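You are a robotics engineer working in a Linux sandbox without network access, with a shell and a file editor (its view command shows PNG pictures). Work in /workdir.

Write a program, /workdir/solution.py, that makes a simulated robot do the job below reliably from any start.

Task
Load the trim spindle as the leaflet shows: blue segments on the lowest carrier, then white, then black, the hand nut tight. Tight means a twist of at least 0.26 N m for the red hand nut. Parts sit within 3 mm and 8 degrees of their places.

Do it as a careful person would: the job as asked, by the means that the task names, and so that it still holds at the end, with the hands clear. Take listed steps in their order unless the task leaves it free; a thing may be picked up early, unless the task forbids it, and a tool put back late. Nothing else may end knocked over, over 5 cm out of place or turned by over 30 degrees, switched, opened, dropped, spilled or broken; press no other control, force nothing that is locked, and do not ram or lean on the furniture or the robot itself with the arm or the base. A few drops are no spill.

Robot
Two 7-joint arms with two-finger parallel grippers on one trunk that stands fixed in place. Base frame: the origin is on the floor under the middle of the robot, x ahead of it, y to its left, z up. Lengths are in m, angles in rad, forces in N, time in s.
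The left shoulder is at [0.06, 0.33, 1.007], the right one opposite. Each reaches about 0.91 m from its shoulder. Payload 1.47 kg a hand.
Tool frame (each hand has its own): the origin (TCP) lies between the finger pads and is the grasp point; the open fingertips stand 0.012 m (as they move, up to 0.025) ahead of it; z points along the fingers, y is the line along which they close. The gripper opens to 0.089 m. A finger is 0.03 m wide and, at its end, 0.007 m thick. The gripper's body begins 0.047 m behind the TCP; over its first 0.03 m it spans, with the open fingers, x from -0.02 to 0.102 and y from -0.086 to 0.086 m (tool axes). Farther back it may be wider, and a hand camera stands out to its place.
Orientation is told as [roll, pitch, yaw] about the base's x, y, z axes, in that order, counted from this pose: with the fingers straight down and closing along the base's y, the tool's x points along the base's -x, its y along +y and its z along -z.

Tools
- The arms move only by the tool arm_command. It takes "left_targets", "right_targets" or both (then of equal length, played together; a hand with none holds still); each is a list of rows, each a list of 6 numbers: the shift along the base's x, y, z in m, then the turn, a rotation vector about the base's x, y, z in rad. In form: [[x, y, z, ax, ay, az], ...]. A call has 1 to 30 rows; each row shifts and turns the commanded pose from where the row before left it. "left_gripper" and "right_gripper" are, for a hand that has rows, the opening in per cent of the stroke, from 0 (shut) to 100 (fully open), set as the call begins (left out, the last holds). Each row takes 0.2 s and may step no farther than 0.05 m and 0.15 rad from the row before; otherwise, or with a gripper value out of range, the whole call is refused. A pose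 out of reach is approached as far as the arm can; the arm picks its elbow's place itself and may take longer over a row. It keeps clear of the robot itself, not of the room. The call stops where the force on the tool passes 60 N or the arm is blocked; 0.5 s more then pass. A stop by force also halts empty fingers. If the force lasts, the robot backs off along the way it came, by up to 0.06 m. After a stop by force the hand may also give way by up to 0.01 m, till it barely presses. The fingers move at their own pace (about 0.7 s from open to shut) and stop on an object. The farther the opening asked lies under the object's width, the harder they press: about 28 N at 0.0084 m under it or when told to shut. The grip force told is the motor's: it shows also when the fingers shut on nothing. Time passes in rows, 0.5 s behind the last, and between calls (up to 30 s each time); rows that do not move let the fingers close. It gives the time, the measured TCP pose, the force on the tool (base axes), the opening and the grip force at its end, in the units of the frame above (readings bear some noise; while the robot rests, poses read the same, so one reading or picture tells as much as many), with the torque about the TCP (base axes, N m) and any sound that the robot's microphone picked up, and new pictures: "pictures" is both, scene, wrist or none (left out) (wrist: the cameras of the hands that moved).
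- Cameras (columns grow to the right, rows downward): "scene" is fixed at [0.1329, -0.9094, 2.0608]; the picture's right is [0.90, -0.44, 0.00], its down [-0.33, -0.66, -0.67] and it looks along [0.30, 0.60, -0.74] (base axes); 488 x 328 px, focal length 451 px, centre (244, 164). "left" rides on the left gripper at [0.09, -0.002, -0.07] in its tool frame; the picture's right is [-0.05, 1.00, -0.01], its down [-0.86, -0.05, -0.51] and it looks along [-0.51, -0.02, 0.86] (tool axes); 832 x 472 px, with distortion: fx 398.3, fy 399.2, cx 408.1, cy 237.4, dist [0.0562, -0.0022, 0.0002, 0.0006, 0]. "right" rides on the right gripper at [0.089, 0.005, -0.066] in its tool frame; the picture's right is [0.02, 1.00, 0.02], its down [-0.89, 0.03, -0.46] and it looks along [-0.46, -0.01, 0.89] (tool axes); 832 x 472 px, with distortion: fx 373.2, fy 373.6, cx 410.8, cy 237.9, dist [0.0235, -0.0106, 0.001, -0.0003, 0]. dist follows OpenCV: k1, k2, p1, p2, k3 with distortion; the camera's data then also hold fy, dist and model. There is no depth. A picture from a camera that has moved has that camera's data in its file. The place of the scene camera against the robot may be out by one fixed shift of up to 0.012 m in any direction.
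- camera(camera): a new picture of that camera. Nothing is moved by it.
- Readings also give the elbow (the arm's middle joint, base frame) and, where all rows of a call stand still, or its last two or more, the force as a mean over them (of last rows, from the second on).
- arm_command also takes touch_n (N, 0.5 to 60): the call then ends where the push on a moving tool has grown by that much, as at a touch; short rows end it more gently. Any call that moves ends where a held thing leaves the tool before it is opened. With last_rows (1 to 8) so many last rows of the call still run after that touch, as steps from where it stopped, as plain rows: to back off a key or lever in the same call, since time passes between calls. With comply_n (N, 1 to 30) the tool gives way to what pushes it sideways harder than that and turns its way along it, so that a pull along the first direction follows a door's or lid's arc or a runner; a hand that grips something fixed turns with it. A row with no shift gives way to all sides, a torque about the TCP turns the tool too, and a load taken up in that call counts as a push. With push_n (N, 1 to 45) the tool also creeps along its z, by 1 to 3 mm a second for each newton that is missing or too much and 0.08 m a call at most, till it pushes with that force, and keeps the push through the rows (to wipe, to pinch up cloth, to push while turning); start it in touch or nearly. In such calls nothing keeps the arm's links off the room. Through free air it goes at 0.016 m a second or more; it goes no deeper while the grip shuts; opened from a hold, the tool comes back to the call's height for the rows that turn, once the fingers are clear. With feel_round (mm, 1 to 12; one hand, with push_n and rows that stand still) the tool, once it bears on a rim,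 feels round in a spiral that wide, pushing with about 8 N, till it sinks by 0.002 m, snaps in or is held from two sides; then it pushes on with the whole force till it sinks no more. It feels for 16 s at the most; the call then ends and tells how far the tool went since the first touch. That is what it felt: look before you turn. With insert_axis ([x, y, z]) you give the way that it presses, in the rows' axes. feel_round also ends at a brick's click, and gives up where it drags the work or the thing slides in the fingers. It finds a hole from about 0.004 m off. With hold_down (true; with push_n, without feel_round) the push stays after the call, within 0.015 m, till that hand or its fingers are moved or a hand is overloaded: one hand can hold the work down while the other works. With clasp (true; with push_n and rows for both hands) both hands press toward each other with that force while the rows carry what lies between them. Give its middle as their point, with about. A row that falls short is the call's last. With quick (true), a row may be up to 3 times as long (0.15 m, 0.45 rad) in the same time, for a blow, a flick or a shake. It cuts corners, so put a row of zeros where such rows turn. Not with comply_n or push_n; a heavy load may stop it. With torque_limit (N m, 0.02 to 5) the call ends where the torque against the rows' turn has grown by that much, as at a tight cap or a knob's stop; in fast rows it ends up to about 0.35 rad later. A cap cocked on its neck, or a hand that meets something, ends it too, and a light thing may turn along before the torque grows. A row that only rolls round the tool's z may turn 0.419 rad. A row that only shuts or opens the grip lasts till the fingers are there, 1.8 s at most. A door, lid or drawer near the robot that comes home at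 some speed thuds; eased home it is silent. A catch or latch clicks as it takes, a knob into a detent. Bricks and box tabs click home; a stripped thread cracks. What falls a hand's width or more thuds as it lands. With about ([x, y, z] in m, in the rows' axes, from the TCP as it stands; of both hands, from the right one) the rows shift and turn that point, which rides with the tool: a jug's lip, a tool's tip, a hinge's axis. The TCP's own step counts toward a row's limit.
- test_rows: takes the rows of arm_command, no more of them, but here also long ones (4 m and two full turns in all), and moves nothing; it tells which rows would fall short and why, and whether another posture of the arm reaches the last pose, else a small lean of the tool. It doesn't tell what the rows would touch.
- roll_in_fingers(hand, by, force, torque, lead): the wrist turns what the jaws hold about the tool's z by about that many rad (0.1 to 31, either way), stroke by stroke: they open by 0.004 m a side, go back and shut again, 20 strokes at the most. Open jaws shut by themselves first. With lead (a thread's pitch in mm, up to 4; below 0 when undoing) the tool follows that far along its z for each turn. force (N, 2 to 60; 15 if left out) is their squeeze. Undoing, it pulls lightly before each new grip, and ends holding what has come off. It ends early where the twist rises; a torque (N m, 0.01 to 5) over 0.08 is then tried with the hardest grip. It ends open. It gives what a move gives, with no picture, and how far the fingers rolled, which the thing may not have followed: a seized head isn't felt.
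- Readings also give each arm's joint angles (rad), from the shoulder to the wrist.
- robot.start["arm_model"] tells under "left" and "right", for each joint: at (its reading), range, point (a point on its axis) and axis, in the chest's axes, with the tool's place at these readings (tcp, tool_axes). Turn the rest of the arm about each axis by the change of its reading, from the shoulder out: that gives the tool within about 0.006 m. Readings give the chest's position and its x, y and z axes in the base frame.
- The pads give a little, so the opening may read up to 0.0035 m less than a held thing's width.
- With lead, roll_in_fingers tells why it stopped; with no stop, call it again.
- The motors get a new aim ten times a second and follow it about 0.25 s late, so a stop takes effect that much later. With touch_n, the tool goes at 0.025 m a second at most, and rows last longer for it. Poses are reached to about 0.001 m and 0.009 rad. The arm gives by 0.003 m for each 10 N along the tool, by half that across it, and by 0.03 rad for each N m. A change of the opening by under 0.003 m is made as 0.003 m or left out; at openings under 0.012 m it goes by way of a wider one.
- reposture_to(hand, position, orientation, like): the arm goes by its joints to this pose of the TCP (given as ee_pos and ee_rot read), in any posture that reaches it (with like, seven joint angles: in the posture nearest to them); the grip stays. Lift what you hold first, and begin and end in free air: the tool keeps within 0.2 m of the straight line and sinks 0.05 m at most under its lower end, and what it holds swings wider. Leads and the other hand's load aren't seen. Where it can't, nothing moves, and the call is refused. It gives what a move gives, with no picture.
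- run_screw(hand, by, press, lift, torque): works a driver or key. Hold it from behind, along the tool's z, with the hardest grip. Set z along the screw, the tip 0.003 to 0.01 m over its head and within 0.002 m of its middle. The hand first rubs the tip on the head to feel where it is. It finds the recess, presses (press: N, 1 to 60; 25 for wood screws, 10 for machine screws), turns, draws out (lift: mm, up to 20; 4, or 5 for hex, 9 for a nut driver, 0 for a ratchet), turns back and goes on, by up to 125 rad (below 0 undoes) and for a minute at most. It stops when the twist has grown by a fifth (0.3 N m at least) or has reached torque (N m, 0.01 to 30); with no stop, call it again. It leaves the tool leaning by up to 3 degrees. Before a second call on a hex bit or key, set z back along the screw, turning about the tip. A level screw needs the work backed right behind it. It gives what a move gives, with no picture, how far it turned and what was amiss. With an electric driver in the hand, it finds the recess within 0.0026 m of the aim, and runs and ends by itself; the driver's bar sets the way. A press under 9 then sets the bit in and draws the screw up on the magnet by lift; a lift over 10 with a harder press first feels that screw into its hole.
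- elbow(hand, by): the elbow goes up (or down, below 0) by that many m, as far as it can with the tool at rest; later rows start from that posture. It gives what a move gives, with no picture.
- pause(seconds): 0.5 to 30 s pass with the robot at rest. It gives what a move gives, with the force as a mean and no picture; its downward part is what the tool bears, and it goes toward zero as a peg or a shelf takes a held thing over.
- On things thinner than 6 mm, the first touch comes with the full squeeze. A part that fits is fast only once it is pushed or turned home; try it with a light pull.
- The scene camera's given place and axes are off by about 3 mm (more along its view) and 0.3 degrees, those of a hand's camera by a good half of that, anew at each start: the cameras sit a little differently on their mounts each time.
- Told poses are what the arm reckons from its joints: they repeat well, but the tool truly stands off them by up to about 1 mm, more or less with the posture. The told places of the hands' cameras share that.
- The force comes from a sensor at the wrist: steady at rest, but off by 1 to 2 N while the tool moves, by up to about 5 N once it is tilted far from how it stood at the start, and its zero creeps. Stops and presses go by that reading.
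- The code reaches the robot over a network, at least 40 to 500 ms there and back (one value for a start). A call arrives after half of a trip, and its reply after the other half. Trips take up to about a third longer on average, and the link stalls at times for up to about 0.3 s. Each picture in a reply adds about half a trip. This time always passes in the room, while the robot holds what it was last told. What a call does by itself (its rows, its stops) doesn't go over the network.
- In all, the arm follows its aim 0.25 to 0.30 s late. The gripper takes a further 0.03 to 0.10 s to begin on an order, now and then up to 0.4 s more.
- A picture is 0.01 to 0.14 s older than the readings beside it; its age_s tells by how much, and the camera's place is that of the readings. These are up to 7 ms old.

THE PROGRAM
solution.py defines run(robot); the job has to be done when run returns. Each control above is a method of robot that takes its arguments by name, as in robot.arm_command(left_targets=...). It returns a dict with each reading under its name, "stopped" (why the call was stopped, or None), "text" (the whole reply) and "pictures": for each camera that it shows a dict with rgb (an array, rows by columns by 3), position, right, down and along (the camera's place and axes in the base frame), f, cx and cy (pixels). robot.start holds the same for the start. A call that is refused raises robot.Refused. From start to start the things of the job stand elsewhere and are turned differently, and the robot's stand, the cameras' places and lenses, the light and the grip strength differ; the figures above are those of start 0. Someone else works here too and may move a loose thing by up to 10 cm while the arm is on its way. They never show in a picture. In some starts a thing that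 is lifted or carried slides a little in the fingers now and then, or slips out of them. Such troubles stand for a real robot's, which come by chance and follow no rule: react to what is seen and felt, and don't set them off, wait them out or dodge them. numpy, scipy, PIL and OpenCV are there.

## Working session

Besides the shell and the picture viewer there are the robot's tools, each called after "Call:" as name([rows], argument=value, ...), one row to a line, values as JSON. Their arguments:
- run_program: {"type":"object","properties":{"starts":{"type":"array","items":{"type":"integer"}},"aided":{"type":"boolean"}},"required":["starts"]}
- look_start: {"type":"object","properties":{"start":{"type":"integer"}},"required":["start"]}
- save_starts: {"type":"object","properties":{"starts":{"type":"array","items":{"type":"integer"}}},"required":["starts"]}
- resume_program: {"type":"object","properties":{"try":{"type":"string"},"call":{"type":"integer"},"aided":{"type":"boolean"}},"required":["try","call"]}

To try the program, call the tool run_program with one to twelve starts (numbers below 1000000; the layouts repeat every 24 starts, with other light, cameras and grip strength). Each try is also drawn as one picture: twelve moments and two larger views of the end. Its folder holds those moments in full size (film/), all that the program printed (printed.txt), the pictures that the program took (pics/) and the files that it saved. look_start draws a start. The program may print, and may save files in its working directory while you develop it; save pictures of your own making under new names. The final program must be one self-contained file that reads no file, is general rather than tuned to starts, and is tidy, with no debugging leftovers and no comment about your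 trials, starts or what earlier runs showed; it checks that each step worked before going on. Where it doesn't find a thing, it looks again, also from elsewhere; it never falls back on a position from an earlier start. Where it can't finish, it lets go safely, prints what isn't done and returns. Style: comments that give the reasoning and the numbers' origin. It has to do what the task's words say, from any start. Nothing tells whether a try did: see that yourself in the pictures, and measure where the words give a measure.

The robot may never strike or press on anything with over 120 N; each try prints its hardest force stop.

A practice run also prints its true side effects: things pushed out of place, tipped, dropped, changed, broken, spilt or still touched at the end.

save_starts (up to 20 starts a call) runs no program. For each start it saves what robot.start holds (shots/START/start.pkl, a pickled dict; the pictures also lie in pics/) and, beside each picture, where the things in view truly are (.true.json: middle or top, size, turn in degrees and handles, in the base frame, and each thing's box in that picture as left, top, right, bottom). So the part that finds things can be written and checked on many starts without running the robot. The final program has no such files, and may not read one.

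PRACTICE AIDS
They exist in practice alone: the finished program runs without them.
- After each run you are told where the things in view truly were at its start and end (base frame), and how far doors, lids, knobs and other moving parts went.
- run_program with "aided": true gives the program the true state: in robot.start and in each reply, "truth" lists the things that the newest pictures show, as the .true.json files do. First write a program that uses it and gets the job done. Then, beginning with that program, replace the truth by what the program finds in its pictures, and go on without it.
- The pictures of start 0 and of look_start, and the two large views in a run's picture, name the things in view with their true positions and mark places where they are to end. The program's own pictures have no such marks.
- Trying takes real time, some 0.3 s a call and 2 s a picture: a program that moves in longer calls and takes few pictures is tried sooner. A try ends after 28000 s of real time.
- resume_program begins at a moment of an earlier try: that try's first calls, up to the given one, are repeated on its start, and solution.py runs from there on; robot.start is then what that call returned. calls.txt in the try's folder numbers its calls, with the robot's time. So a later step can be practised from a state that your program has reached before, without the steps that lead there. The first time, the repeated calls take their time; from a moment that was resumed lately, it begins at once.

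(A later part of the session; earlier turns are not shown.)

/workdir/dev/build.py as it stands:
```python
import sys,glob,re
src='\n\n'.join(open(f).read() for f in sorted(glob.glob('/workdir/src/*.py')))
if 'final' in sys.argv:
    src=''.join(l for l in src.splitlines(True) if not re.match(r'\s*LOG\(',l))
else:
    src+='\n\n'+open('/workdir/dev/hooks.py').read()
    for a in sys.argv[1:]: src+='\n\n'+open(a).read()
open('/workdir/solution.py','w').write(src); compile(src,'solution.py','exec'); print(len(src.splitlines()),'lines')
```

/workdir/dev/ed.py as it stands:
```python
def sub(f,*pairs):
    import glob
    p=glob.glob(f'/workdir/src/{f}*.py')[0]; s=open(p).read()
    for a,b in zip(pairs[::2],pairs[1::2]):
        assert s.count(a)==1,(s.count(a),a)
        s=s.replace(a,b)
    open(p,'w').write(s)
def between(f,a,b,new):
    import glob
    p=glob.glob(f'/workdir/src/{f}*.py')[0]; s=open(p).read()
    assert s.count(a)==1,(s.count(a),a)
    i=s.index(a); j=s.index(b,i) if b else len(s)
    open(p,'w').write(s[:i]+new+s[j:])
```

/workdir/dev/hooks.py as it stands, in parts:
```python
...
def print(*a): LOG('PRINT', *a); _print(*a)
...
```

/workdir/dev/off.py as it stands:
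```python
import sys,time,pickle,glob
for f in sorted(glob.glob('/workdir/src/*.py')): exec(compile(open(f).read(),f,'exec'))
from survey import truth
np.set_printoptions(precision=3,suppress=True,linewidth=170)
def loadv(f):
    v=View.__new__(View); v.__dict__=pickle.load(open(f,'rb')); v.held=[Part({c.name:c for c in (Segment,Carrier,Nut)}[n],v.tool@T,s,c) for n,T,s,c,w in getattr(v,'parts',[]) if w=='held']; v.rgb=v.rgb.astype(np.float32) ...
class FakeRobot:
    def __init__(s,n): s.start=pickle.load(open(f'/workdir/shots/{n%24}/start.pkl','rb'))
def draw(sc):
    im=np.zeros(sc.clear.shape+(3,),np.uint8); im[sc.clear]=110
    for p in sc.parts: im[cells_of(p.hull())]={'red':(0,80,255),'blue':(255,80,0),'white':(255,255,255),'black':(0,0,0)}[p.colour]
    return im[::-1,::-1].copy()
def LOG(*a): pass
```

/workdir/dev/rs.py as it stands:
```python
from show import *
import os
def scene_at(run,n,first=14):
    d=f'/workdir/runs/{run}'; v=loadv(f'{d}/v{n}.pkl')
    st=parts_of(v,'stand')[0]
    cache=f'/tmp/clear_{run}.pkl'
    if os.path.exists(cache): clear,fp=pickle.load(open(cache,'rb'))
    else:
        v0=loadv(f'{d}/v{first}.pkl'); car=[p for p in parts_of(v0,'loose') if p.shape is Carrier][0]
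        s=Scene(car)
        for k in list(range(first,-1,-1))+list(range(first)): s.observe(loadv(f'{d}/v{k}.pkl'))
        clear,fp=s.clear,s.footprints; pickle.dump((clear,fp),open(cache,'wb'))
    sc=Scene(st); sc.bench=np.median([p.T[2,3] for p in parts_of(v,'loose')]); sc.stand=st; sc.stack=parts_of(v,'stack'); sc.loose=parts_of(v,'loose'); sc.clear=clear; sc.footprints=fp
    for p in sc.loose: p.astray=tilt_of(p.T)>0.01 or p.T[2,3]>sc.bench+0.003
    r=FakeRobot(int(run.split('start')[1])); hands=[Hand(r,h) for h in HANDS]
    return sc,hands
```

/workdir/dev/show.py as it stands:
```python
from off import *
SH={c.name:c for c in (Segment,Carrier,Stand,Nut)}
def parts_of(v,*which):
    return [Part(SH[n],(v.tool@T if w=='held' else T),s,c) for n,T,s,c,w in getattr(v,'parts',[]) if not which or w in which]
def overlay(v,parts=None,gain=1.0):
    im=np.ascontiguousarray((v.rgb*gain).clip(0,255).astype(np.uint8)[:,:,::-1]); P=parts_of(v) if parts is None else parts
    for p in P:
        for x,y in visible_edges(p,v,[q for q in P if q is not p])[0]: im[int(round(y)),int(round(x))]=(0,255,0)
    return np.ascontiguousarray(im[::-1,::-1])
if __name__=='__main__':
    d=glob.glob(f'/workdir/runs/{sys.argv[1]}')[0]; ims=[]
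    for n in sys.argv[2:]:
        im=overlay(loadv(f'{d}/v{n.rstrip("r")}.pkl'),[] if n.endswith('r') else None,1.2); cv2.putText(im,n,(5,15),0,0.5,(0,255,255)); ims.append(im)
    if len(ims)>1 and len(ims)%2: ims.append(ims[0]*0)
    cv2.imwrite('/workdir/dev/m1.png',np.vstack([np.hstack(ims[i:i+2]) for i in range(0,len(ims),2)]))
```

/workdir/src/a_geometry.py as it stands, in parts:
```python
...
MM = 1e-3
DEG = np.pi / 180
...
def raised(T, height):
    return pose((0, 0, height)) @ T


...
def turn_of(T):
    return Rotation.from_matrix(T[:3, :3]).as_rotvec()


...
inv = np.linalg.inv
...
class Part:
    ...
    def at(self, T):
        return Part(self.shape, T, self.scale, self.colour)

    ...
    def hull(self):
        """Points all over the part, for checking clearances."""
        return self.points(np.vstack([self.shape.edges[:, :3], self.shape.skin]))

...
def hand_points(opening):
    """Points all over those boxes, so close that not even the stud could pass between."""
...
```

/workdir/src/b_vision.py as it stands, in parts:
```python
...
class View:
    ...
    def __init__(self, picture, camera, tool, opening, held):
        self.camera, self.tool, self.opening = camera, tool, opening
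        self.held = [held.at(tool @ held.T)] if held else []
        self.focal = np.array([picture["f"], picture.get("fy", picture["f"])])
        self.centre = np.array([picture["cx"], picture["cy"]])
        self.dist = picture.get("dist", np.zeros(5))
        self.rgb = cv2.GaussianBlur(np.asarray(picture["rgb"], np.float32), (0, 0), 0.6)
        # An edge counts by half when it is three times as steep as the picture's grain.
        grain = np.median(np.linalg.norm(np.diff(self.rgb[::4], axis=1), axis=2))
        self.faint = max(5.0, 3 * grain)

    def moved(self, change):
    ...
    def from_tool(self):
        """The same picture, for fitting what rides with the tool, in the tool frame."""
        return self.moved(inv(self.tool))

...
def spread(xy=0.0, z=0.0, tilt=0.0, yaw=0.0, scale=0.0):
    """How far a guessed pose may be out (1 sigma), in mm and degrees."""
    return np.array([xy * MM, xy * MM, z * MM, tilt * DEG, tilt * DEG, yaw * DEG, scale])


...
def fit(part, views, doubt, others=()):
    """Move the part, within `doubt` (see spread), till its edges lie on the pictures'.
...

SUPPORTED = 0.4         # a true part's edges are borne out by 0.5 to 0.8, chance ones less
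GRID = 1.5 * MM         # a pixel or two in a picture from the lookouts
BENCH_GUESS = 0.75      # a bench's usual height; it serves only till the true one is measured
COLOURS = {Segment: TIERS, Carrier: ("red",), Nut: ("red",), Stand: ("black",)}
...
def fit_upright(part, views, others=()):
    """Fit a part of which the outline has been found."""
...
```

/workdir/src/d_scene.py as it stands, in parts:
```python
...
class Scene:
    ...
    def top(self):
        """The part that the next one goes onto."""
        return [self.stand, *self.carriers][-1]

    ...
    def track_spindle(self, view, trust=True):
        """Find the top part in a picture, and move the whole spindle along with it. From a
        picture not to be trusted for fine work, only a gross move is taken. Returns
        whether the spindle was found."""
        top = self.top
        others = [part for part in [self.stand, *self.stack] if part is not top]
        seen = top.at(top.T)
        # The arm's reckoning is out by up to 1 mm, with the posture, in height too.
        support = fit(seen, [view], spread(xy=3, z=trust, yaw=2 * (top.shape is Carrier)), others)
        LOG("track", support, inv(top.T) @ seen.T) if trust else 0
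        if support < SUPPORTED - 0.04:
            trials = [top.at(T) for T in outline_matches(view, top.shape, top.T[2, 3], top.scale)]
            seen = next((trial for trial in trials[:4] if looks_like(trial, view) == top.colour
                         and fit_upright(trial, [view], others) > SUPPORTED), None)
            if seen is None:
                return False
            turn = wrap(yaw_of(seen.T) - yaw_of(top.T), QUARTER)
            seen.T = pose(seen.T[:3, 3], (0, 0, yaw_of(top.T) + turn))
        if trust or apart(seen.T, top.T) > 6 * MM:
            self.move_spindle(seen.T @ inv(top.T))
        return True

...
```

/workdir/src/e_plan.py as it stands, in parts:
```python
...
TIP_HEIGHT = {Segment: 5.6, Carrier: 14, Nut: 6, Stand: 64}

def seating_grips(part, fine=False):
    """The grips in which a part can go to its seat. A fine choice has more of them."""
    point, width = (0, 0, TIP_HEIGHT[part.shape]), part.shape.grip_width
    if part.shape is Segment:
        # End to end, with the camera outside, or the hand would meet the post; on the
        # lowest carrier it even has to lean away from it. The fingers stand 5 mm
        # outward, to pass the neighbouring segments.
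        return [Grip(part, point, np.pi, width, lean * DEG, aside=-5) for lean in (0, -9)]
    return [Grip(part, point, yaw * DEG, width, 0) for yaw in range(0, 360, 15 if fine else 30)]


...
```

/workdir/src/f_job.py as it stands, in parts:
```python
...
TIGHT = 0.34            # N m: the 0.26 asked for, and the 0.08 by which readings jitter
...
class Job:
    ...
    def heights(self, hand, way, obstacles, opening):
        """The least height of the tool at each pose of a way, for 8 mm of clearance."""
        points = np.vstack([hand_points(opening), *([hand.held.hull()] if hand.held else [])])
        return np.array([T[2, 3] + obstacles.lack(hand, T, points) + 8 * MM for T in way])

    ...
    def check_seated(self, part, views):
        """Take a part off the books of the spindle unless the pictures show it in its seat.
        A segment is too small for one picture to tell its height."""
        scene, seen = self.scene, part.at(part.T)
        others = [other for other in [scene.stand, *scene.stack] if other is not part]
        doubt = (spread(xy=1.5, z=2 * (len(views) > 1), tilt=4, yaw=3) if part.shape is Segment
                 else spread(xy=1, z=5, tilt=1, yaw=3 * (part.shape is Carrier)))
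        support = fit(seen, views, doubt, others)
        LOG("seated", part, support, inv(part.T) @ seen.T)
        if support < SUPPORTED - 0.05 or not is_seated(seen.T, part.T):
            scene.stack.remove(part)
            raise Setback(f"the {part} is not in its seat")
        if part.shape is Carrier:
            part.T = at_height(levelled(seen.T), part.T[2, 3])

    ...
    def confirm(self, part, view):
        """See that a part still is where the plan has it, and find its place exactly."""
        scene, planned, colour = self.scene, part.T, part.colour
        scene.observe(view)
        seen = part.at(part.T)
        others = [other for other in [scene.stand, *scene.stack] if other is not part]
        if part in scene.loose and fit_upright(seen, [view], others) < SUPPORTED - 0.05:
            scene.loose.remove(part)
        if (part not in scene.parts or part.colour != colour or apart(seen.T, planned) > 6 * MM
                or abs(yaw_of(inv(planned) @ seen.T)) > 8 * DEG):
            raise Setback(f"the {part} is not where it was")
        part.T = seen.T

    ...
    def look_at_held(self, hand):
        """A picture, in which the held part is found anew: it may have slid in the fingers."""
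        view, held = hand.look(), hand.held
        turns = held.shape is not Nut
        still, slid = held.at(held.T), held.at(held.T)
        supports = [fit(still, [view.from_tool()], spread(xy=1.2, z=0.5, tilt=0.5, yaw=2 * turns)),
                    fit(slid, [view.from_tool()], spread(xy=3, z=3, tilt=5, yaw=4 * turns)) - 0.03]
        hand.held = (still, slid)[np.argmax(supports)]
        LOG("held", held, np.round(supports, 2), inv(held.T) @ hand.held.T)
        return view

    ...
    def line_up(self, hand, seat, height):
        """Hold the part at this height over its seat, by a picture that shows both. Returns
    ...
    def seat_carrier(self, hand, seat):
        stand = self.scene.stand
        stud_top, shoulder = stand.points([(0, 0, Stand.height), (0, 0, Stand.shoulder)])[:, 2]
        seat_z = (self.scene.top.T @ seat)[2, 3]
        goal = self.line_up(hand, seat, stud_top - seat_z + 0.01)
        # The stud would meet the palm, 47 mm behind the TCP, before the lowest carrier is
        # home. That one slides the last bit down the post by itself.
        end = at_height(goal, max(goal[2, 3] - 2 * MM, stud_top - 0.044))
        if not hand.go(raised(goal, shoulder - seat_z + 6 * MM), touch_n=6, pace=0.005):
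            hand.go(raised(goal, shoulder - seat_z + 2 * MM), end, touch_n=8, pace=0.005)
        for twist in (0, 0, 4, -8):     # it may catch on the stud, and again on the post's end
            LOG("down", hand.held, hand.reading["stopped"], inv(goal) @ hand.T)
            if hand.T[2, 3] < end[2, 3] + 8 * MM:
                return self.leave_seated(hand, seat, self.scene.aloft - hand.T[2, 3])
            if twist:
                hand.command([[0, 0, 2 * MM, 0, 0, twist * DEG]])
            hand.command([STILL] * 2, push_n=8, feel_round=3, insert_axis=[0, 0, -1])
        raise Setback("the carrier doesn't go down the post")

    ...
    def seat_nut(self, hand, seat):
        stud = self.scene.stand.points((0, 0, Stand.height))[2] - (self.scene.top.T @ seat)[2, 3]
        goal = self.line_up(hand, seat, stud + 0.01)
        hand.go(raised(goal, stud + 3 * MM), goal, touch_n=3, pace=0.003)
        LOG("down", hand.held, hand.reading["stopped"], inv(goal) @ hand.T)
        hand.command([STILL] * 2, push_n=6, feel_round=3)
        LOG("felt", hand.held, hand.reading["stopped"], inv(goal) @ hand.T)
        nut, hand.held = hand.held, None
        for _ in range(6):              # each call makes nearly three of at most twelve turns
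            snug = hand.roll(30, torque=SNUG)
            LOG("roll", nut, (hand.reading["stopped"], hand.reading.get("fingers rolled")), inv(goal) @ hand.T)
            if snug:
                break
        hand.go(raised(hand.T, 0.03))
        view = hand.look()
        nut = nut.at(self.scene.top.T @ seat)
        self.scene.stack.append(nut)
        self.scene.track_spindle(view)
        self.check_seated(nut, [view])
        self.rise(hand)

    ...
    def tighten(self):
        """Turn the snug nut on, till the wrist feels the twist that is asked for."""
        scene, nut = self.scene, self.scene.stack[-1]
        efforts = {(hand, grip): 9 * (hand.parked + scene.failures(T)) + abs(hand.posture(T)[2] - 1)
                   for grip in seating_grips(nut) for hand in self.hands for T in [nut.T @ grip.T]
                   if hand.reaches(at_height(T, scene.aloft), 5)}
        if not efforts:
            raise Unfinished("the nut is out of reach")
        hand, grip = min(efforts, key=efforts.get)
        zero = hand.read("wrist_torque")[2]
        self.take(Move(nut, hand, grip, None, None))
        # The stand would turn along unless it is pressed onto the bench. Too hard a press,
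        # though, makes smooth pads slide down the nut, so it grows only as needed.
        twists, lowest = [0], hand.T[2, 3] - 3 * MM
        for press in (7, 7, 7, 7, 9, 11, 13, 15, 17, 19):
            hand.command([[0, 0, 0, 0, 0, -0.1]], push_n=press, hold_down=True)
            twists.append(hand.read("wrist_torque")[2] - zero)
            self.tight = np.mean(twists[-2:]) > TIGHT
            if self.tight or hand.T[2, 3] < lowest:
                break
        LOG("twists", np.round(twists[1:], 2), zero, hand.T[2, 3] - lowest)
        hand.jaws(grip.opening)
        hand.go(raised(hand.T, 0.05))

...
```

```bash
cd /workdir/dev && cat > e5.py <<'E'
from ed import *
sub('b','''        # An edge counts by half when it is three times as steep as the picture's grain.
        grain = np.median(np.linalg.norm(np.diff(self.rgb[::4], axis=1), axis=2))
        self.faint = max(5.0, 3 * grain)
''','''        # An edge counts by half when it is three times as steep as the picture's grain,
        # and as steep as a soft shadow's.
        self.grain = np.median(np.linalg.norm(np.diff(self.rgb[::4], axis=1), axis=2))
        self.faint = max(5.0, 3 * self.grain)

    def keener(self):
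        """The same picture, for finding a part where it is expected. Then even the faint
        edges count that it shows in the hand's shadow."""
        view = copy.copy(self)
        view.faint = max(2.5, 3 * self.grain)
        return view
''','''SUPPORTED = 0.4         # a true part's edges are borne out by 0.5 to 0.8, chance ones less
''','''SUPPORTED = 0.4         # a true part's edges are borne out by 0.5 to 0.8, chance ones less
CONFIRMED = 0.35        # where a part is expected, this much will do
''')
sub('d','''        support = fit(seen, [view], spread(xy=3, z=trust, yaw=2 * (top.shape is Carrier)), others)
''','''        doubt = spread(xy=3, z=trust, yaw=2 * (top.shape is Carrier))
        support = fit(seen, [view.keener()], doubt, others)
''','''        if support < SUPPORTED - 0.04:
''','''        if support < CONFIRMED - 0.08 * bool(view.held):    # a held part hides the best edges
''')
sub('f','''        support = fit(seen, views, doubt, others)
''','''        support = fit(seen, [view.keener() for view in views], doubt, others)
''','if support < SUPPORTED - 0.05 or not is_seated','if support < CONFIRMED or not is_seated',
'fit_upright(seen, [view], others) < SUPPORTED - 0.05','fit_upright(seen, [view.keener()], others) < CONFIRMED')
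E
python e5.py && python build.py && sed -i 's/v.rgb=v.rgb.astype(np.float32); return v/v.rgb=v.rgb.astype(np.float32); v.grain=np.median(np.linalg.norm(np.diff(v.rgb[::4],axis=1),axis=2)); return v/' off.py; cd ../runs; grep -B5 -A5 "met something on its way\|not in its seat" 029_start24/log.txt | cut -c1-170;  grep -h twists 029*/log.txt | cut -c12-80
```

```text
2149 lines
 842.5 v88 seated white segment 0.7811 [-1.1  0.2  1.3]mm [-0.2  1.3 -0.4]deg
 842.5 v88 seated white segment 0.6511 [ 0.1 -0.2  1.3]mm [ 0.1 -0.8 -0.5]deg
 842.5 v88 seated white segment 0.7048 [ 0.  -0.3  1. ]mm [-0.2  0.1  0. ]deg
 842.5 v88 MOVE carrier at [0.628, 0.506] 18 left lean 0 w 29 tw 0 SEAT
 853.4 v89 way 35 0.2818 [ 50  50  50  50  50  50 100 109 155 170 170 172]
 864.2 v89 PRINT Setback: the carrier met something on its way.
 867.5 v89 way 22 0.000663 [165  64  64  64  64  64  64  64]
 876.7 v90 held carrier [0.17 0.24] [ 2.1  2.3 -4.3]mm [5.  0.3 4.2]deg
 901.2 v94 examine carrier [np.float64(0.7), np.float64(0.7), np.float64(0.0), np.float64(0.0)] [631.  385.8 736.2]mm [-0.  -0.1 73.4]deg
 906.0 v95 track 0.6221 [-0.3  0.7 -0.1]mm [ 0.   0.  -1.4]deg
 910.6 v96 track 0.6173 [ 0.2 -0.6  0.2]mm [0.  0.  0.3]deg
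 910.6 v96 post 1.452 [np.float64(0.8), np.float64(-1.4)]
 910.6 v96 seated white segment 0.6799 [-0.1  0.3  1. ]mm [0.1 0.1 0.3]deg
 910.6 v96 seated white segment 0.7717 [-1.   0.2  1.2]mm [0.6 1.8 0.2]deg
 910.6 v96 seated white segment 0.5705 [ 1.8 -3.8  2. ]mm [-0.6 -3.4  2.1]deg
 910.6 v96 PRINT Setback: the white segment is not in its seat.
 963.2 v107 examine white segment [np.float64(0.62), np.float64(0.61), np.float64(0.44), np.float64(0.42)] [667.2 255.1 789.5]mm [ 0.4 -7.6 49.1]deg
 963.2 v107 MOVE white segment at [0.667, 0.255] 49 left lean 48 w 13 tw -25 -> [0.52, 0.322] 79
 999.3 v107 way 32 0.2196 [94 94 93 93 93 58 58 58 58 56 56]
1011.2 v108 held white segment [0.42 0.73] [ 1.   2.2 -0.9]mm [-1.1  3.  -2.2]deg
1016.0 v108 MOVE white segment at [0.52, 0.323] 79 left lean 0 w 62 tw 0 SEAT
 twists [0.21 0.37 0.48] 0.01 0.002
twists [0.28 0.19 0.16 0.44 0.55] 0.01 0.0006
twists [0.38 0.54] -0.02 0.0029
twists [0.39 0.47] 0.01 0.003
twists [0.25 0.41 0.51] 0 0.0029
twists [0.49 0.64] -0.03 0.0029
 twists [0.39 0.48] -0.01 0.0029
```

```bash
cd /workdir/dev && OMP_NUM_THREADS=1 python show.py 029_start24 90 96; awk '$2>850 && $2<882' ../runs/029_start24/calls_log.txt | sed -E 's/ E\[.*\] w/ w/; s/(left|right)_targets//' | cut -c1-250
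```

```text
352 852.1 arm {'touch_n': 6, '': '7x[0.2, 0.2, -31.3, 0.0, -0.1, -0.0]'} -> [627.1 506.  773.7] [   0.    -0.2 -162.1] F[0.5, 0.0, -1.1] T[0.0, 0.07, 0.0] w0.0437 g0.1 
353 853.4 arm {'left_gripper': 0.0, '': '1x[0.0, 0.0, 0.0, 0.0, 0.0, 0.0]'} -> [627.  506.1 773.8] [   0.    -0.1 -162.1] F[0.6, 0.3, -0.9] T[0.01, 0.09, 0.0] w0.0297 g27.9 
354 864.2 arm {'touch_n': 10, '': '30x[4.4, -232.0, 132.6, 0.0, -0.0, -50.1]'} -> [632.1 334.8 846.3] [ -0.8  -0.3 159.7] F[0.3, -0.2, -1.8] T[0.04, 0.05, 0.0] w0.0297 g28.3 stopped in row 25 (left hand): the force on the tool changed by as much as w
355 865.2 arm {'': '2x[0.0, 0.0, 53.7, 0.0, 0.0, -0.0]'} -> [631.3 334.6 899.4] [ -0.8  -0.4 159.7] F[0.2, -0.3, -2.3] T[0.04, 0.03, 0.0] w0.0297 g27.8 
356 867.5 arm {'': '8x[0.5, 50.9, 0.6, 0.0, 0.0, -0.0]'} -> [632.1 386.1 900.8] [ -0.8  -0.3 159.8] F[0.4, 0.0, -1.9] T[0.0, 0.07, 0.0] w0.0297 g28.5 
357 876.7 arm {'touch_n': 10, '': '25x[-0.3, -0.6, -101.1, 0.0, 0.1, -0.1]'} -> [632.4 385.9 799.6] [ -0.8  -0.3 159.8] F[0.4, -0.1, -1.7] T[0.0, 0.07, 0.0] w0.0291 g28.0 
359 878.5 arm {'touch_n': 4, '': '5x[-2.3, 1.8, -24.6, -4.7, 1.6, -4.2]'} -> [631.2 387.  788.1] [  1.9  -0.1 157.8] F[0.0, -0.2, -1.5] T[0.03, 0.01, 0.0] w0.0291 g28.1 stopped in row 4 (left hand): the force on the tool changed by as much as was ask
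360 879.5 arm {'left_gripper': 41.77927927927928, '': '1x[0.0, 0.0, 0.0, 0.0, 0.0, 0.0]'} -> [631.3 386.7 788.2] [  2.4  -0.1 157.3] F[0.4, -0.3, -1.1] T[0.02, 0.07, 0.0] w0.0375 g0.1 
361 880.8 arm {'': '3x[0.0, 0.0, 111.8, 0.0, 0.0, 0.0]'} -> [630.2 386.6 900.1] [  2.4  -0.1 157.3] F[0.3, 0.0, -1.6] T[-0.01, 0.07, 0.0] w0.0375 g0.0 
```

View /workdir/dev/m1.png

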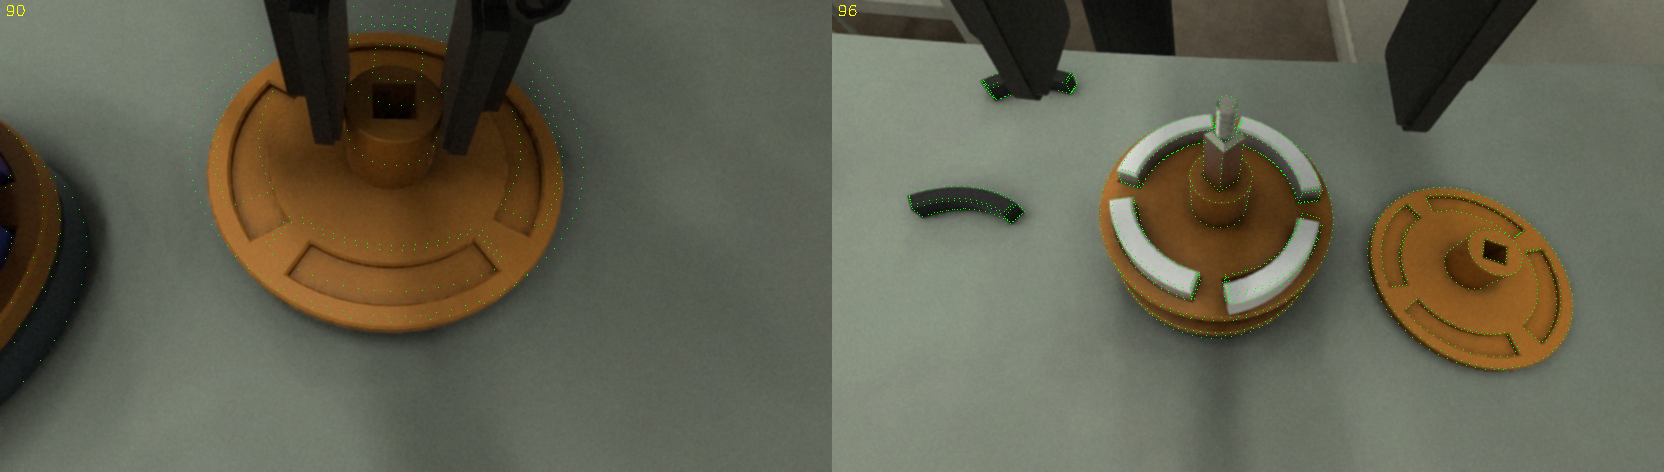

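```bash
cd /workdir/dev && cat > e6.py <<'E'
from ed import *
sub('e','''def seating_grips(part, fine=False):''','''def slidings(held):
    """A held part as it is, and as it would be on its way out between the fingertips."""
    depth = held.shape.height - TIP_HEIGHT[held.shape]
    return [held.at(raised(held.T, z * MM)) for z in np.arange(0, depth - 1.5, 6)]


def seating_grips(part, fine=False):''')
sub('f','''        """The least height of the tool at each pose of a way, for 8 mm of clearance."""
        points = np.vstack([hand_points(opening), *([hand.held.hull()] if hand.held else [])])
''','''        """The least height of the tool at each pose of a way, for 8 mm of clearance even if
        what it holds has slid."""
        points = hand_points(opening)
        if hand.held:
            points = np.vstack([points, *(part.hull() for part in slidings(hand.held))])
''','''        still, slid = held.at(held.T), held.at(held.T)
        supports = [fit(still, [view.from_tool()], spread(xy=1.2, z=0.5, tilt=0.5, yaw=2 * turns)),
                    fit(slid, [view.from_tool()], spread(xy=3, z=3, tilt=5, yaw=4 * turns)) - 0.03]
        hand.held = (still, slid)[np.argmax(supports)]
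''','''        views, still, slid = [view.from_tool().keener()], held.at(held.T), slidings(held)
        supports = [fit(still, views, spread(xy=1.2, z=0.5, tilt=0.5, yaw=2 * turns)) + 0.03,
                    *(fit(part, views, spread(xy=3, z=3, tilt=5, yaw=4 * turns)) for part in slid)]
        hand.held = [still, *slid][np.argmax(supports)]
''','stud_top - seat_z + 0.01)','stud_top - seat_z + 0.02)','self.line_up(hand, seat, stud + 0.01)','self.line_up(hand, seat, stud + 0.016)',
'''            self.tight = np.mean(twists[-2:]) > TIGHT
''','''            self.tight = max(np.mean(twists[-2:]), twists[-1] - 0.1) > TIGHT
''')
E
python e6.py && python build.py && cat > t11.py <<'E'
from show import *
v=loadv('/workdir/runs/029_start24/v90.pkl'); h=v.held[0]; h=h.at(inv(v.tool)@h.T)
for p in slidings(h): print(fit(p,[v.from_tool().keener()],spread(xy=3,z=3,tilt=5,yaw=4)),(inv(h.T)@p.T)[:3,3]*1e3,turn_of(inv(h.T)@p.T)/DEG)
E
OMP_NUM_THREADS=1 python t11.py
```

```text
2158 lines
0.2969935380013841 [ 2.207  2.461 -4.125] [4.71  0.05  4.085]
0.517558608867265 [ -0.298  -0.194 -12.909] [0.247 1.611 4.174]
0.49133653496274676 [ -1.162  -0.052 -13.494] [0.119 1.639 4.435]
```

Call:
run_program(starts=[25,33,34,35,36,38,39,40], aided=true)

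```text
start 25: the program ran to its end; ended at 1186 s after 411 calls; force stops 0; side effects: none; picture: runs/030_start25/film.png
truly, at the start (base frame, m): spindle stand middle [0.682, 0.172, 0.81], turned -87.0 degrees; trim carrier middle [0.573, 0.345, 0.762], turned -85.0 degrees; blue trim segment middle [0.629, -0.183, 0.752], turned 87.0 degrees; blue trim segment middle [0.617, 0.022, 0.752], turned -90.0 degrees; blue trim segment middle [0.541, -0.151, 0.752], turned -78.0 degrees; blue trim segment middle [0.692, -0.18, 0.752], turned -60.0 degrees; trim carrier middle [0.729, 0.324, 0.762], turned -90.0 degrees; white trim segment middle [0.809, -0.107, 0.752], turned 118.0 degrees; white trim segment middle [0.787, 0.036, 0.752], turned 93.0 degrees; white trim segment middle [0.68, 0.059, 0.752], turned 103.0 degrees; white trim segment middle [0.651, -0.066, 0.752], turned -33.0 degrees; trim carrier middle [0.625, 0.531, 0.762], turned -120.0 degrees; black trim segment middle [0.711, -0.033, 0.752], turned 94.0 degrees; black trim segment middle [0.562, 0.039, 0.752], turned 114.0 degrees; black trim segment middle [0.746, 0.002, 0.752], turned 93.0 degrees; black trim segment middle [0.562, -0.062, 0.752], turned 98.0 degrees
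truly, at the end (base frame, m): spindle stand middle [0.631, 0.206, 0.81], turned -67.0 degrees; trim carrier middle [0.63, 0.206, 0.778], turned -68.0 degrees; blue trim segment middle [0.588, 0.19, 0.772], turned 111.0 degrees; blue trim segment middle [0.647, 0.164, 0.772], turned -158.0 degrees; trim carrier middle [0.631, 0.206, 0.811], turned -67.0 degrees; white trim segment middle [0.589, 0.189, 0.805], turned 113.0 degrees; white trim segment middle [0.649, 0.165, 0.805], turned -157.0 degrees; trim carrier middle [0.631, 0.207, 0.843], turned -157.0 degrees; black trim segment middle [0.613, 0.248, 0.838], turned 23.0 degrees; black trim segment middle [0.589, 0.189, 0.838], turned 113.0 degrees; black trim segment middle [0.672, 0.224, 0.838], turned -66.0 degrees; black trim segment middle [0.648, 0.165, 0.838], turned -157.0 degrees; red hand nut middle [0.631, 0.206, 0.87], turned 147.0 degrees; runner block middle [0.656, -0.284, 0.756], turned -52.0 degrees
Setback: the black segment slipped out of the fingers.
The spindle is loaded and its nut is tight.

start 33: the program ran to its end; ended at 1204 s after 420 calls; force stops 0; side effects: none; picture: runs/030_start33/film.png
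truly, at the start (base frame, m): spindle stand middle [0.683, 0.178, 0.813], turned -56.0 degrees; trim carrier middle [0.537, 0.339, 0.766], turned -95.0 degrees; blue trim segment middle [0.623, -0.172, 0.756], turned 114.0 degrees; blue trim segment middle [0.706, -0.053, 0.756], turned -67.0 degrees; blue trim segment middle [0.783, -0.026, 0.756], turned 75.0 degrees; blue trim segment middle [0.729, 0.071, 0.756], turned -87.0 degrees; trim carrier middle [0.711, 0.342, 0.766], turned -86.0 degrees; white trim segment middle [0.519, 0.13, 0.756], turned 87.0 degrees; white trim segment middle [0.693, 0.046, 0.756], turned -73.0 degrees; white trim segment middle [0.578, 0.085, 0.756], turned -79.0 degrees; white trim segment middle [0.744, -0.11, 0.756], turned -94.0 degrees; trim carrier middle [0.734, 0.543, 0.766], turned -105.0 degrees; black trim segment middle [0.548, -0.058, 0.756], turned -61.0 degrees; black trim segment middle [0.599, -0.024, 0.756], turned -93.0 degrees; black trim segment middle [0.651, -0.045, 0.756], turned 113.0 degrees; black trim segment middle [0.836, -0.122, 0.756], turned -103.0 degrees
truly, at the end (base frame, m): spindle stand middle [0.633, 0.196, 0.813], turned -57.0 degrees; trim carrier middle [0.633, 0.196, 0.782], turned -145.0 degrees; blue trim segment middle [0.597, 0.17, 0.776], turned 125.0 degrees; blue trim segment middle [0.66, 0.16, 0.776], turned -144.0 degrees; trim carrier middle [0.634, 0.196, 0.814], turned -57.0 degrees; white trim segment middle [0.596, 0.172, 0.809], turned 122.0 degrees; white trim segment middle [0.658, 0.158, 0.809], turned -148.0 degrees; trim carrier middle [0.634, 0.196, 0.847], turned -147.0 degrees; black trim segment middle [0.672, 0.22, 0.841], turned -58.0 degrees; black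 trim segment middle [0.658, 0.158, 0.841], turned -147.0 degrees; black trim segment middle [0.596, 0.172, 0.841], turned 123.0 degrees; black trim segment middle [0.61, 0.234, 0.841], turned 32.0 degrees; red hand nut middle [0.633, 0.196, 0.873], turned 159.0 degrees; runner block middle [0.608, -0.261, 0.761], turned -124.0 degrees; end stop middle [0.685, -0.304, 0.76], turned -74.0 degrees
The spindle is loaded and its nut is tight.

start 34: the program ran to its end; ended at 1173 s after 409 calls; force stops 0; side effects: none; picture: runs/030_start34/film.png
truly, at the start (base frame, m): spindle stand middle [0.714, 0.076, 0.804], turned -120.0 degrees; trim carrier middle [0.576, 0.248, 0.755], turned -101.0 degrees; blue trim segment middle [0.658, -0.12, 0.745], turned 103.0 degrees; blue trim segment middle [0.5, -0.137, 0.745], turned 89.0 degrees; blue trim segment middle [0.529, -0.284, 0.745], turned 106.0 degrees; blue trim segment middle [0.528, 0.037, 0.745], turned -82.0 degrees; trim carrier middle [0.739, 0.243, 0.755], turned -85.0 degrees; white trim segment middle [0.608, -0.064, 0.745], turned 71.0 degrees; white trim segment middle [0.597, -0.168, 0.745], turned -72.0 degrees; white trim segment middle [0.778, -0.061, 0.745], turned 95.0 degrees; white trim segment middle [0.742, -0.146, 0.745], turned -137.0 degrees; trim carrier middle [0.702, 0.433, 0.755], turned -130.0 degrees; black trim segment middle [0.708, -0.04, 0.745], turned 94.0 degrees; black trim segment middle [0.595, -0.254, 0.745], turned -85.0 degrees; black trim segment middle [0.684, -0.246, 0.745], turned -71.0 degrees; black trim segment middle [0.811, -0.196, 0.745], turned -74.0 degrees
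truly, at the end (base frame, m): spindle stand middle [0.591, 0.107, 0.804], turned -146.0 degrees; trim carrier middle [0.591, 0.107, 0.771], turned -142.0 degrees; blue trim segment middle [0.554, 0.078, 0.766], turned 127.0 degrees; trim carrier middle [0.591, 0.107, 0.805], turned -146.0 degrees; white trim segment middle [0.553, 0.08, 0.799], turned 124.0 degrees; trim carrier middle [0.591, 0.107, 0.839], turned -146.0 degrees; black trim segment middle [0.553, 0.081, 0.833], turned 124.0 degrees; black trim segment middle [0.618, 0.069, 0.833], turned -146.0 degrees; black trim segment middle [0.565, 0.145, 0.833], turned 34.0 degrees; black trim segment middle [0.63, 0.133, 0.833], turned -56.0 degrees; red hand nut middle [0.591, 0.107, 0.866], turned -141.0 degrees; runner block middle [0.595, -0.364, 0.748], turned -51.0 degrees; end stop middle [0.663, -0.399, 0.749], turned -125.0 degrees; cavity insert middle [0.649, -0.466, 0.748], turned -5.0 degrees
The spindle is loaded and its nut is tight.

start 35: the program ran to its end; ended at 1130 s after 416 calls; force stops 0; side effects: none; picture: runs/030_start35/film.png
truly, at the start (base frame, m): spindle stand middle [0.719, 0.183, 0.803], turned -82.0 degrees; trim carrier middle [0.544, 0.257, 0.755], turned -97.0 degrees; blue trim segment middle [0.725, -0.033, 0.745], turned 61.0 degrees; blue trim segment middle [0.802, -0.093, 0.745], turned -125.0 degrees; blue trim segment middle [0.699, -0.184, 0.745], turned 132.0 degrees; blue trim segment middle [0.684, -0.092, 0.745], turned 129.0 degrees; trim carrier middle [0.704, 0.364, 0.755], turned -75.0 degrees; white trim segment middle [0.586, -0.067, 0.745], turned -86.0 degrees; white trim segment middle [0.742, 0.041, 0.745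], turned -117.0 degrees; white trim segment middle [0.642, -0.207, 0.745], turned -58.0 degrees; white trim segment middle [0.532, 0.0, 0.745], turned 127.0 degrees; trim carrier middle [0.602, 0.497, 0.755], turned -59.0 degrees; black trim segment middle [0.545, -0.131, 0.745], turned -93.0 degrees; black trim segment middle [0.607, 0.053, 0.745], turned -90.0 degrees; black trim segment middle [0.663, 0.033, 0.745], turned 90.0 degrees; black trim segment middle [0.616, 0.135, 0.745], turned 117.0 degrees
truly, at the end (base frame, m): spindle stand middle [0.634, 0.2, 0.803], turned -58.0 degrees; trim carrier middle [0.634, 0.2, 0.771], turned -149.0 degrees; blue trim segment middle [0.658, 0.161, 0.766], turned -149.0 degrees; blue trim segment middle [0.595, 0.176, 0.766], turned 121.0 degrees; trim carrier middle [0.634, 0.2, 0.804], turned -58.0 degrees; white trim segment middle [0.658, 0.163, 0.798], turned -148.0 degrees; white trim segment middle [0.596, 0.176, 0.798], turned 121.0 degrees; trim carrier middle [0.634, 0.2, 0.836], turned -58.0 degrees; black trim segment middle [0.672, 0.224, 0.831], turned -58.0 degrees; black trim segment middle [0.61, 0.238, 0.831], turned 32.0 degrees; black trim segment middle [0.658, 0.162, 0.831], turned -148.0 degrees; black trim segment middle [0.596, 0.176, 0.831], turned 121.0 degrees; red hand nut middle [0.634, 0.2, 0.863], turned 175.0 degrees; runner block middle [0.605, -0.336, 0.75], turned -119.0 degrees
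The spindle is loaded and its nut is tight.

start 36: the program ran to its end; ended at 1255 s after 399 calls; force stops 0; side effects: none; picture: runs/030_start36/film.png
truly, at the start (base frame, m): spindle stand middle [0.676, 0.219, 0.795], turned -79.0 degrees; trim carrier middle [0.555, 0.33, 0.749], turned -98.0 degrees; blue trim segment middle [0.568, 0.121, 0.739], turned -69.0 degrees; blue trim segment middle [0.626, 0.061, 0.739], turned -81.0 degrees; blue trim segment middle [0.523, 0.059, 0.739], turned 64.0 degrees; blue trim segment middle [0.7, 0.041, 0.739], turned 104.0 degrees; trim carrier middle [0.706, 0.4, 0.749], turned -102.0 degrees; white trim segment middle [0.841, -0.052, 0.739], turned 97.0 degrees; white trim segment middle [0.539, -0.114, 0.739], turned 116.0 degrees; white trim segment middle [0.72, -0.159, 0.739], turned 126.0 degrees; white trim segment middle [0.652, -0.04, 0.739], turned -62.0 degrees; trim carrier middle [0.732, 0.545, 0.749], turned -35.0 degrees; black trim segment middle [0.733, 0.07, 0.739], turned 88.0 degrees; black trim segment middle [0.595, -0.166, 0.739], turned -53.0 degrees; black trim segment middle [0.754, -0.022, 0.739], turned 38.0 degrees; black trim segment middle [0.586, -0.019, 0.739], turned 93.0 degrees
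truly, at the end (base frame, m): spindle stand middle [0.649, 0.234, 0.795], turned -89.0 degrees; trim carrier middle [0.649, 0.234, 0.765], turned -178.0 degrees; trim carrier middle [0.649, 0.234, 0.796], turned -179.0 degrees; trim carrier middle [0.649, 0.234, 0.828], turned -89.0 degrees; black trim segment middle [0.65, 0.189, 0.823], turned -179.0 degrees; black trim segment middle [0.693, 0.234, 0.823], turned -89.0 degrees; black trim segment middle [0.648, 0.277, 0.823], turned 1.0 degrees; black trim segment middle [0.605, 0.233, 0.823], turned 91.0 degrees; red hand nut middle [0.649, 0.234, 0.854], turned 69.0 degrees; runner block middle [0.604, -0.327, 0.743], turned -135.0 degrees; bench cleaner bottle middle [0.522, 0.647, 0.845], turned -100.0 degrees
The spindle is loaded and its nut is tight.

start 38: the program ran to its end; ended at 1163 s after 386 calls; force stops 0; side effects: none; picture: runs/030_start38/film.png
truly, at the start (base frame, m): spindle stand middle [0.609, 0.269, 0.8], turned -59.0 degrees; trim carrier middle [0.497, 0.411, 0.755], turned -63.0 degrees; blue trim segment middle [0.739, 0.138, 0.746], turned -83.0 degrees; blue trim segment middle [0.549, 0.073, 0.746], turned 71.0 degrees; blue trim segment middle [0.61, -0.043, 0.746], turned -79.0 degrees; blue trim segment middle [0.672, 0.049, 0.746], turned 84.0 degrees; trim carrier middle [0.66, 0.433, 0.755], turned -67.0 degrees; white trim segment middle [0.716, 0.265, 0.746], turned 113.0 degrees; white trim segment middle [0.515, 0.128, 0.746], turned 95.0 degrees; white trim segment middle [0.615, 0.057, 0.746], turned -110.0 degrees; white trim segment middle [0.731, 0.044, 0.746], turned 97.0 degrees; trim carrier middle [0.453, 0.581, 0.755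], turned -49.0 degrees; black trim segment middle [0.784, 0.044, 0.746], turned 64.0 degrees; black trim segment middle [0.662, -0.108, 0.746], turned -99.0 degrees; black trim segment middle [0.708, -0.02, 0.746], turned -60.0 degrees; black trim segment middle [0.675, 0.184, 0.746], turned -51.0 degrees
truly, at the end (base frame, m): spindle stand middle [0.609, 0.262, 0.8], turned -68.0 degrees; trim carrier middle [0.609, 0.262, 0.801], turned -68.0 degrees; trim carrier middle [0.609, 0.262, 0.77], turned -68.0 degrees; white trim segment middle [0.57, 0.246, 0.795], turned 112.0 degrees; white trim segment middle [0.625, 0.223, 0.795], turned -157.0 degrees; trim carrier middle [0.609, 0.262, 0.831], turned -68.0 degrees; black trim segment middle [0.57, 0.246, 0.826], turned 112.0 degrees; black trim segment middle [0.593, 0.3, 0.826], turned 22.0 degrees; black trim segment middle [0.648, 0.277, 0.826], turned -68.0 degrees; black trim segment middle [0.625, 0.224, 0.826], turned -158.0 degrees; red hand nut middle [0.609, 0.262, 0.855], turned 57.0 degrees; runner block middle [0.637, -0.246, 0.752], turned -130.0 degrees
Setback: the stand has been moved.
The spindle is loaded and its nut is tight.

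start 39: the program ran to its end; ended at 1301 s after 420 calls; force stops 0; side effects: none; picture: runs/030_start39/film.png
truly, at the start (base frame, m): spindle stand middle [0.681, 0.165, 0.802], turned -100.0 degrees; trim carrier middle [0.572, 0.332, 0.754], turned -106.0 degrees; blue trim segment middle [0.519, 0.0, 0.745], turned -79.0 degrees; blue trim segment middle [0.789, -0.189, 0.745], turned 105.0 degrees; blue trim segment middle [0.756, 0.056, 0.745], turned 137.0 degrees; blue trim segment middle [0.783, -0.111, 0.745], turned 84.0 degrees; trim carrier middle [0.721, 0.306, 0.754], turned -94.0 degrees; white trim segment middle [0.587, -0.107, 0.745], turned -109.0 degrees; white trim segment middle [0.637, -0.064, 0.745], turned -85.0 degrees; white trim segment middle [0.584, 0.002, 0.745], turned 85.0 degrees; white trim segment middle [0.741, -0.226, 0.745], turned -98.0 degrees; trim carrier middle [0.677, 0.488, 0.754], turned -122.0 degrees; black trim segment middle [0.52, -0.15, 0.745], turned -83.0 degrees; black trim segment middle [0.646, -0.202, 0.745], turned -106.0 degrees; black trim segment middle [0.691, -0.072, 0.745], turned -87.0 degrees; black trim segment middle [0.68, 0.038, 0.745], turned -89.0 degrees
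truly, at the end (base frame, m): spindle stand middle [0.622, 0.201, 0.802], turned -71.0 degrees; trim carrier middle [0.623, 0.201, 0.803], turned -74.0 degrees; blue trim segment middle [0.635, 0.157, 0.765], turned -164.0 degrees; trim carrier middle [0.622, 0.2, 0.771], turned -74.0 degrees; white trim segment middle [0.634, 0.157, 0.798], turned -165.0 degrees; white trim segment middle [0.579, 0.189, 0.798], turned 104.0 degrees; trim carrier middle [0.623, 0.2, 0.836], turned -162.0 degrees; black trim segment middle [0.637, 0.158, 0.83], turned -162.0 degrees; black trim segment middle [0.58, 0.187, 0.83], turned 108.0 degrees; black trim segment middle [0.666, 0.214, 0.83], turned -72.0 degrees; black trim segment middle [0.609, 0.243, 0.83], turned 18.0 degrees; red hand nut middle [0.622, 0.201, 0.862], turned 155.0 degrees; runner block middle [0.622, -0.296, 0.749], turned -145.0 degrees
Setback: the black segment slipped out of the fingers.
The spindle is loaded and its nut is tight.

start 40: the program ran to its end; ended at 624 s after 259 calls; force stops 0; side effects: none; picture: runs/030_start40/film.png
truly, at the start (base frame, m): spindle stand middle [0.676, 0.067, 0.797], turned -107.0 degrees; trim carrier middle [0.607, 0.226, 0.751], turned -93.0 degrees; blue trim segment middle [0.57, -0.254, 0.741], turned 64.0 degrees; blue trim segment middle [0.673, -0.271, 0.741], turned -90.0 degrees; blue trim segment middle [0.693, -0.181, 0.741], turned 82.0 degrees; blue trim segment middle [0.749, -0.081, 0.741], turned -71.0 degrees; trim carrier middle [0.768, 0.215, 0.751], turned -83.0 degrees; white trim segment middle [0.766, -0.189, 0.741], turned -97.0 degrees; white trim segment middle [0.587, -0.134, 0.741], turned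 -113.0 degrees; white trim segment middle [0.631, -0.052, 0.741], turned -118.0 degrees; white trim segment middle [0.519, -0.284, 0.741], turned -90.0 degrees; trim carrier middle [0.735, 0.384, 0.751], turned -89.0 degrees; black trim segment middle [0.505, -0.153, 0.741], turned -95.0 degrees; black trim segment middle [0.698, -0.062, 0.741], turned -82.0 degrees; black trim segment middle [0.565, -0.043, 0.741], turned -104.0 degrees; black trim segment middle [0.714, -0.303, 0.741], turned -82.0 degrees
truly, at the end (base frame, m): spindle stand middle [0.676, 0.067, 0.797], turned -107.0 degrees; trim carrier middle [0.607, 0.226, 0.751], turned -93.0 degrees; blue trim segment middle [0.57, -0.254, 0.741], turned 64.0 degrees; blue trim segment middle [0.673, -0.271, 0.741], turned -90.0 degrees; blue trim segment middle [0.693, -0.181, 0.741], turned 82.0 degrees; blue trim segment middle [0.749, -0.081, 0.741], turned -71.0 degrees; trim carrier middle [0.768, 0.215, 0.751], turned -83.0 degrees; white trim segment middle [0.766, -0.189, 0.741], turned -97.0 degrees; white trim segment middle [0.679, 0.288, 0.741], turned -57.0 degrees; white trim segment middle [0.519, -0.284, 0.741], turned -90.0 degrees; trim carrier middle [0.735, 0.384, 0.751], turned -89.0 degrees; black trim segment middle [0.698, -0.062, 0.741], turned -82.0 degrees; black trim segment middle [0.552, -0.143, 0.741], turned 77.0 degrees; black trim segment middle [0.714, -0.303, 0.741], turned -82.0 degrees; red hand nut middle [0.552, 0.113, 0.745], turned -105.0 degrees; runner block middle [0.561, -0.411, 0.746], turned -145.0 degrees
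Stopped: too many tries have brought nothing. Not done: putting on 3 x carrier, putting on 4 x blue segment, putting on 4 x white segment, putting on 4 x black segment, putting on 1 x nut, tightening the nut.
```

```bash
cd /workdir/dev && grep MOVE ../runs/030_start40/log.txt | cut -c1-120 | head -12; grep -B3 -A1 "stand has" ../runs/030_start38/log.txt | cut -c1-130; cat > t12.py <<'E'
from rs import *
run='030_start40'
sc,hands=scene_at(run,14); a=draw(sc)[130:360,100:620]
sc,hands=scene_at(run,30); b=draw(sc)[130:360,100:620]
cv2.imwrite('m1.png',cv2.resize(np.vstack([a,b]),None,fx=1.6,fy=1.6))
E
OMP_NUM_THREADS=1 python t12.py
```

```text
  95.6 v13 MOVE nut at [0.549, 0.077] 0 left lean 0 w 36 tw 0 -> [0.536, 0.002] 0
 123.5 v15 MOVE nut at [0.536, 0.002] 0 left lean 0 w 36 tw 0 -> [0.52, -0.046] 0
 143.7 v17 MOVE black segment at [0.565, -0.042] -14 left lean 0 w 61 tw 0 -> [0.552, -0.078] -44
 167.2 v19 MOVE white segment at [0.632, -0.052] -28 left lean 0 w 61 tw 0 -> [0.68, 0.29] 32
 204.9 v21 MOVE black segment at [0.552, -0.077] -43 left lean 0 w 61 tw 0 -> [0.552, -0.142] 167
 229.9 v23 MOVE nut at [0.521, -0.047] 0 left lean 0 w 36 tw 0 -> [0.552, 0.114] 0
 257.4 v25 MOVE nut at [0.552, 0.114] 0 left lean 0 w 36 tw 0 -> [0.552, -0.014] 0
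 280.4 v27 MOVE nut at [0.553, -0.015] 0 left lean 0 w 36 tw 0 -> [0.536, -0.062] 0
 301.3 v29 MOVE nut at [0.536, -0.062] 0 left lean 0 w 36 tw 0 -> [0.552, 0.114] 0
 330.0 v31 MOVE nut at [0.553, 0.113] -0 left lean 0 w 36 tw 0 -> [0.552, -0.014] -0
 352.1 v33 MOVE nut at [0.552, -0.014] -0 left lean 0 w 36 tw 0 -> [0.536, -0.062] -0
 372.3 v35 MOVE nut at [0.536, -0.062] -0 left lean 0 w 36 tw 0 -> [0.552, 0.114] -0
 102.6 v13 mount 65 7 [0.  1.7 1. ]mm [-0.2  0.2 -0.3]deg 1.703 0.2213 [-0.2   0.49  0.03]
 102.6 v13 felt 0.7408 0.9414 -0.0004
 107.0 v14 track 0.7767 [ 1.5 10.   0.8]mm [0. 0. 0.]deg
 107.0 v14 PRINT Setback: the stand has been moved.
 116.9 v16 track 0.6772 [ 0.5 -0.3  0.6]mm [0. 0. 0.]deg
```

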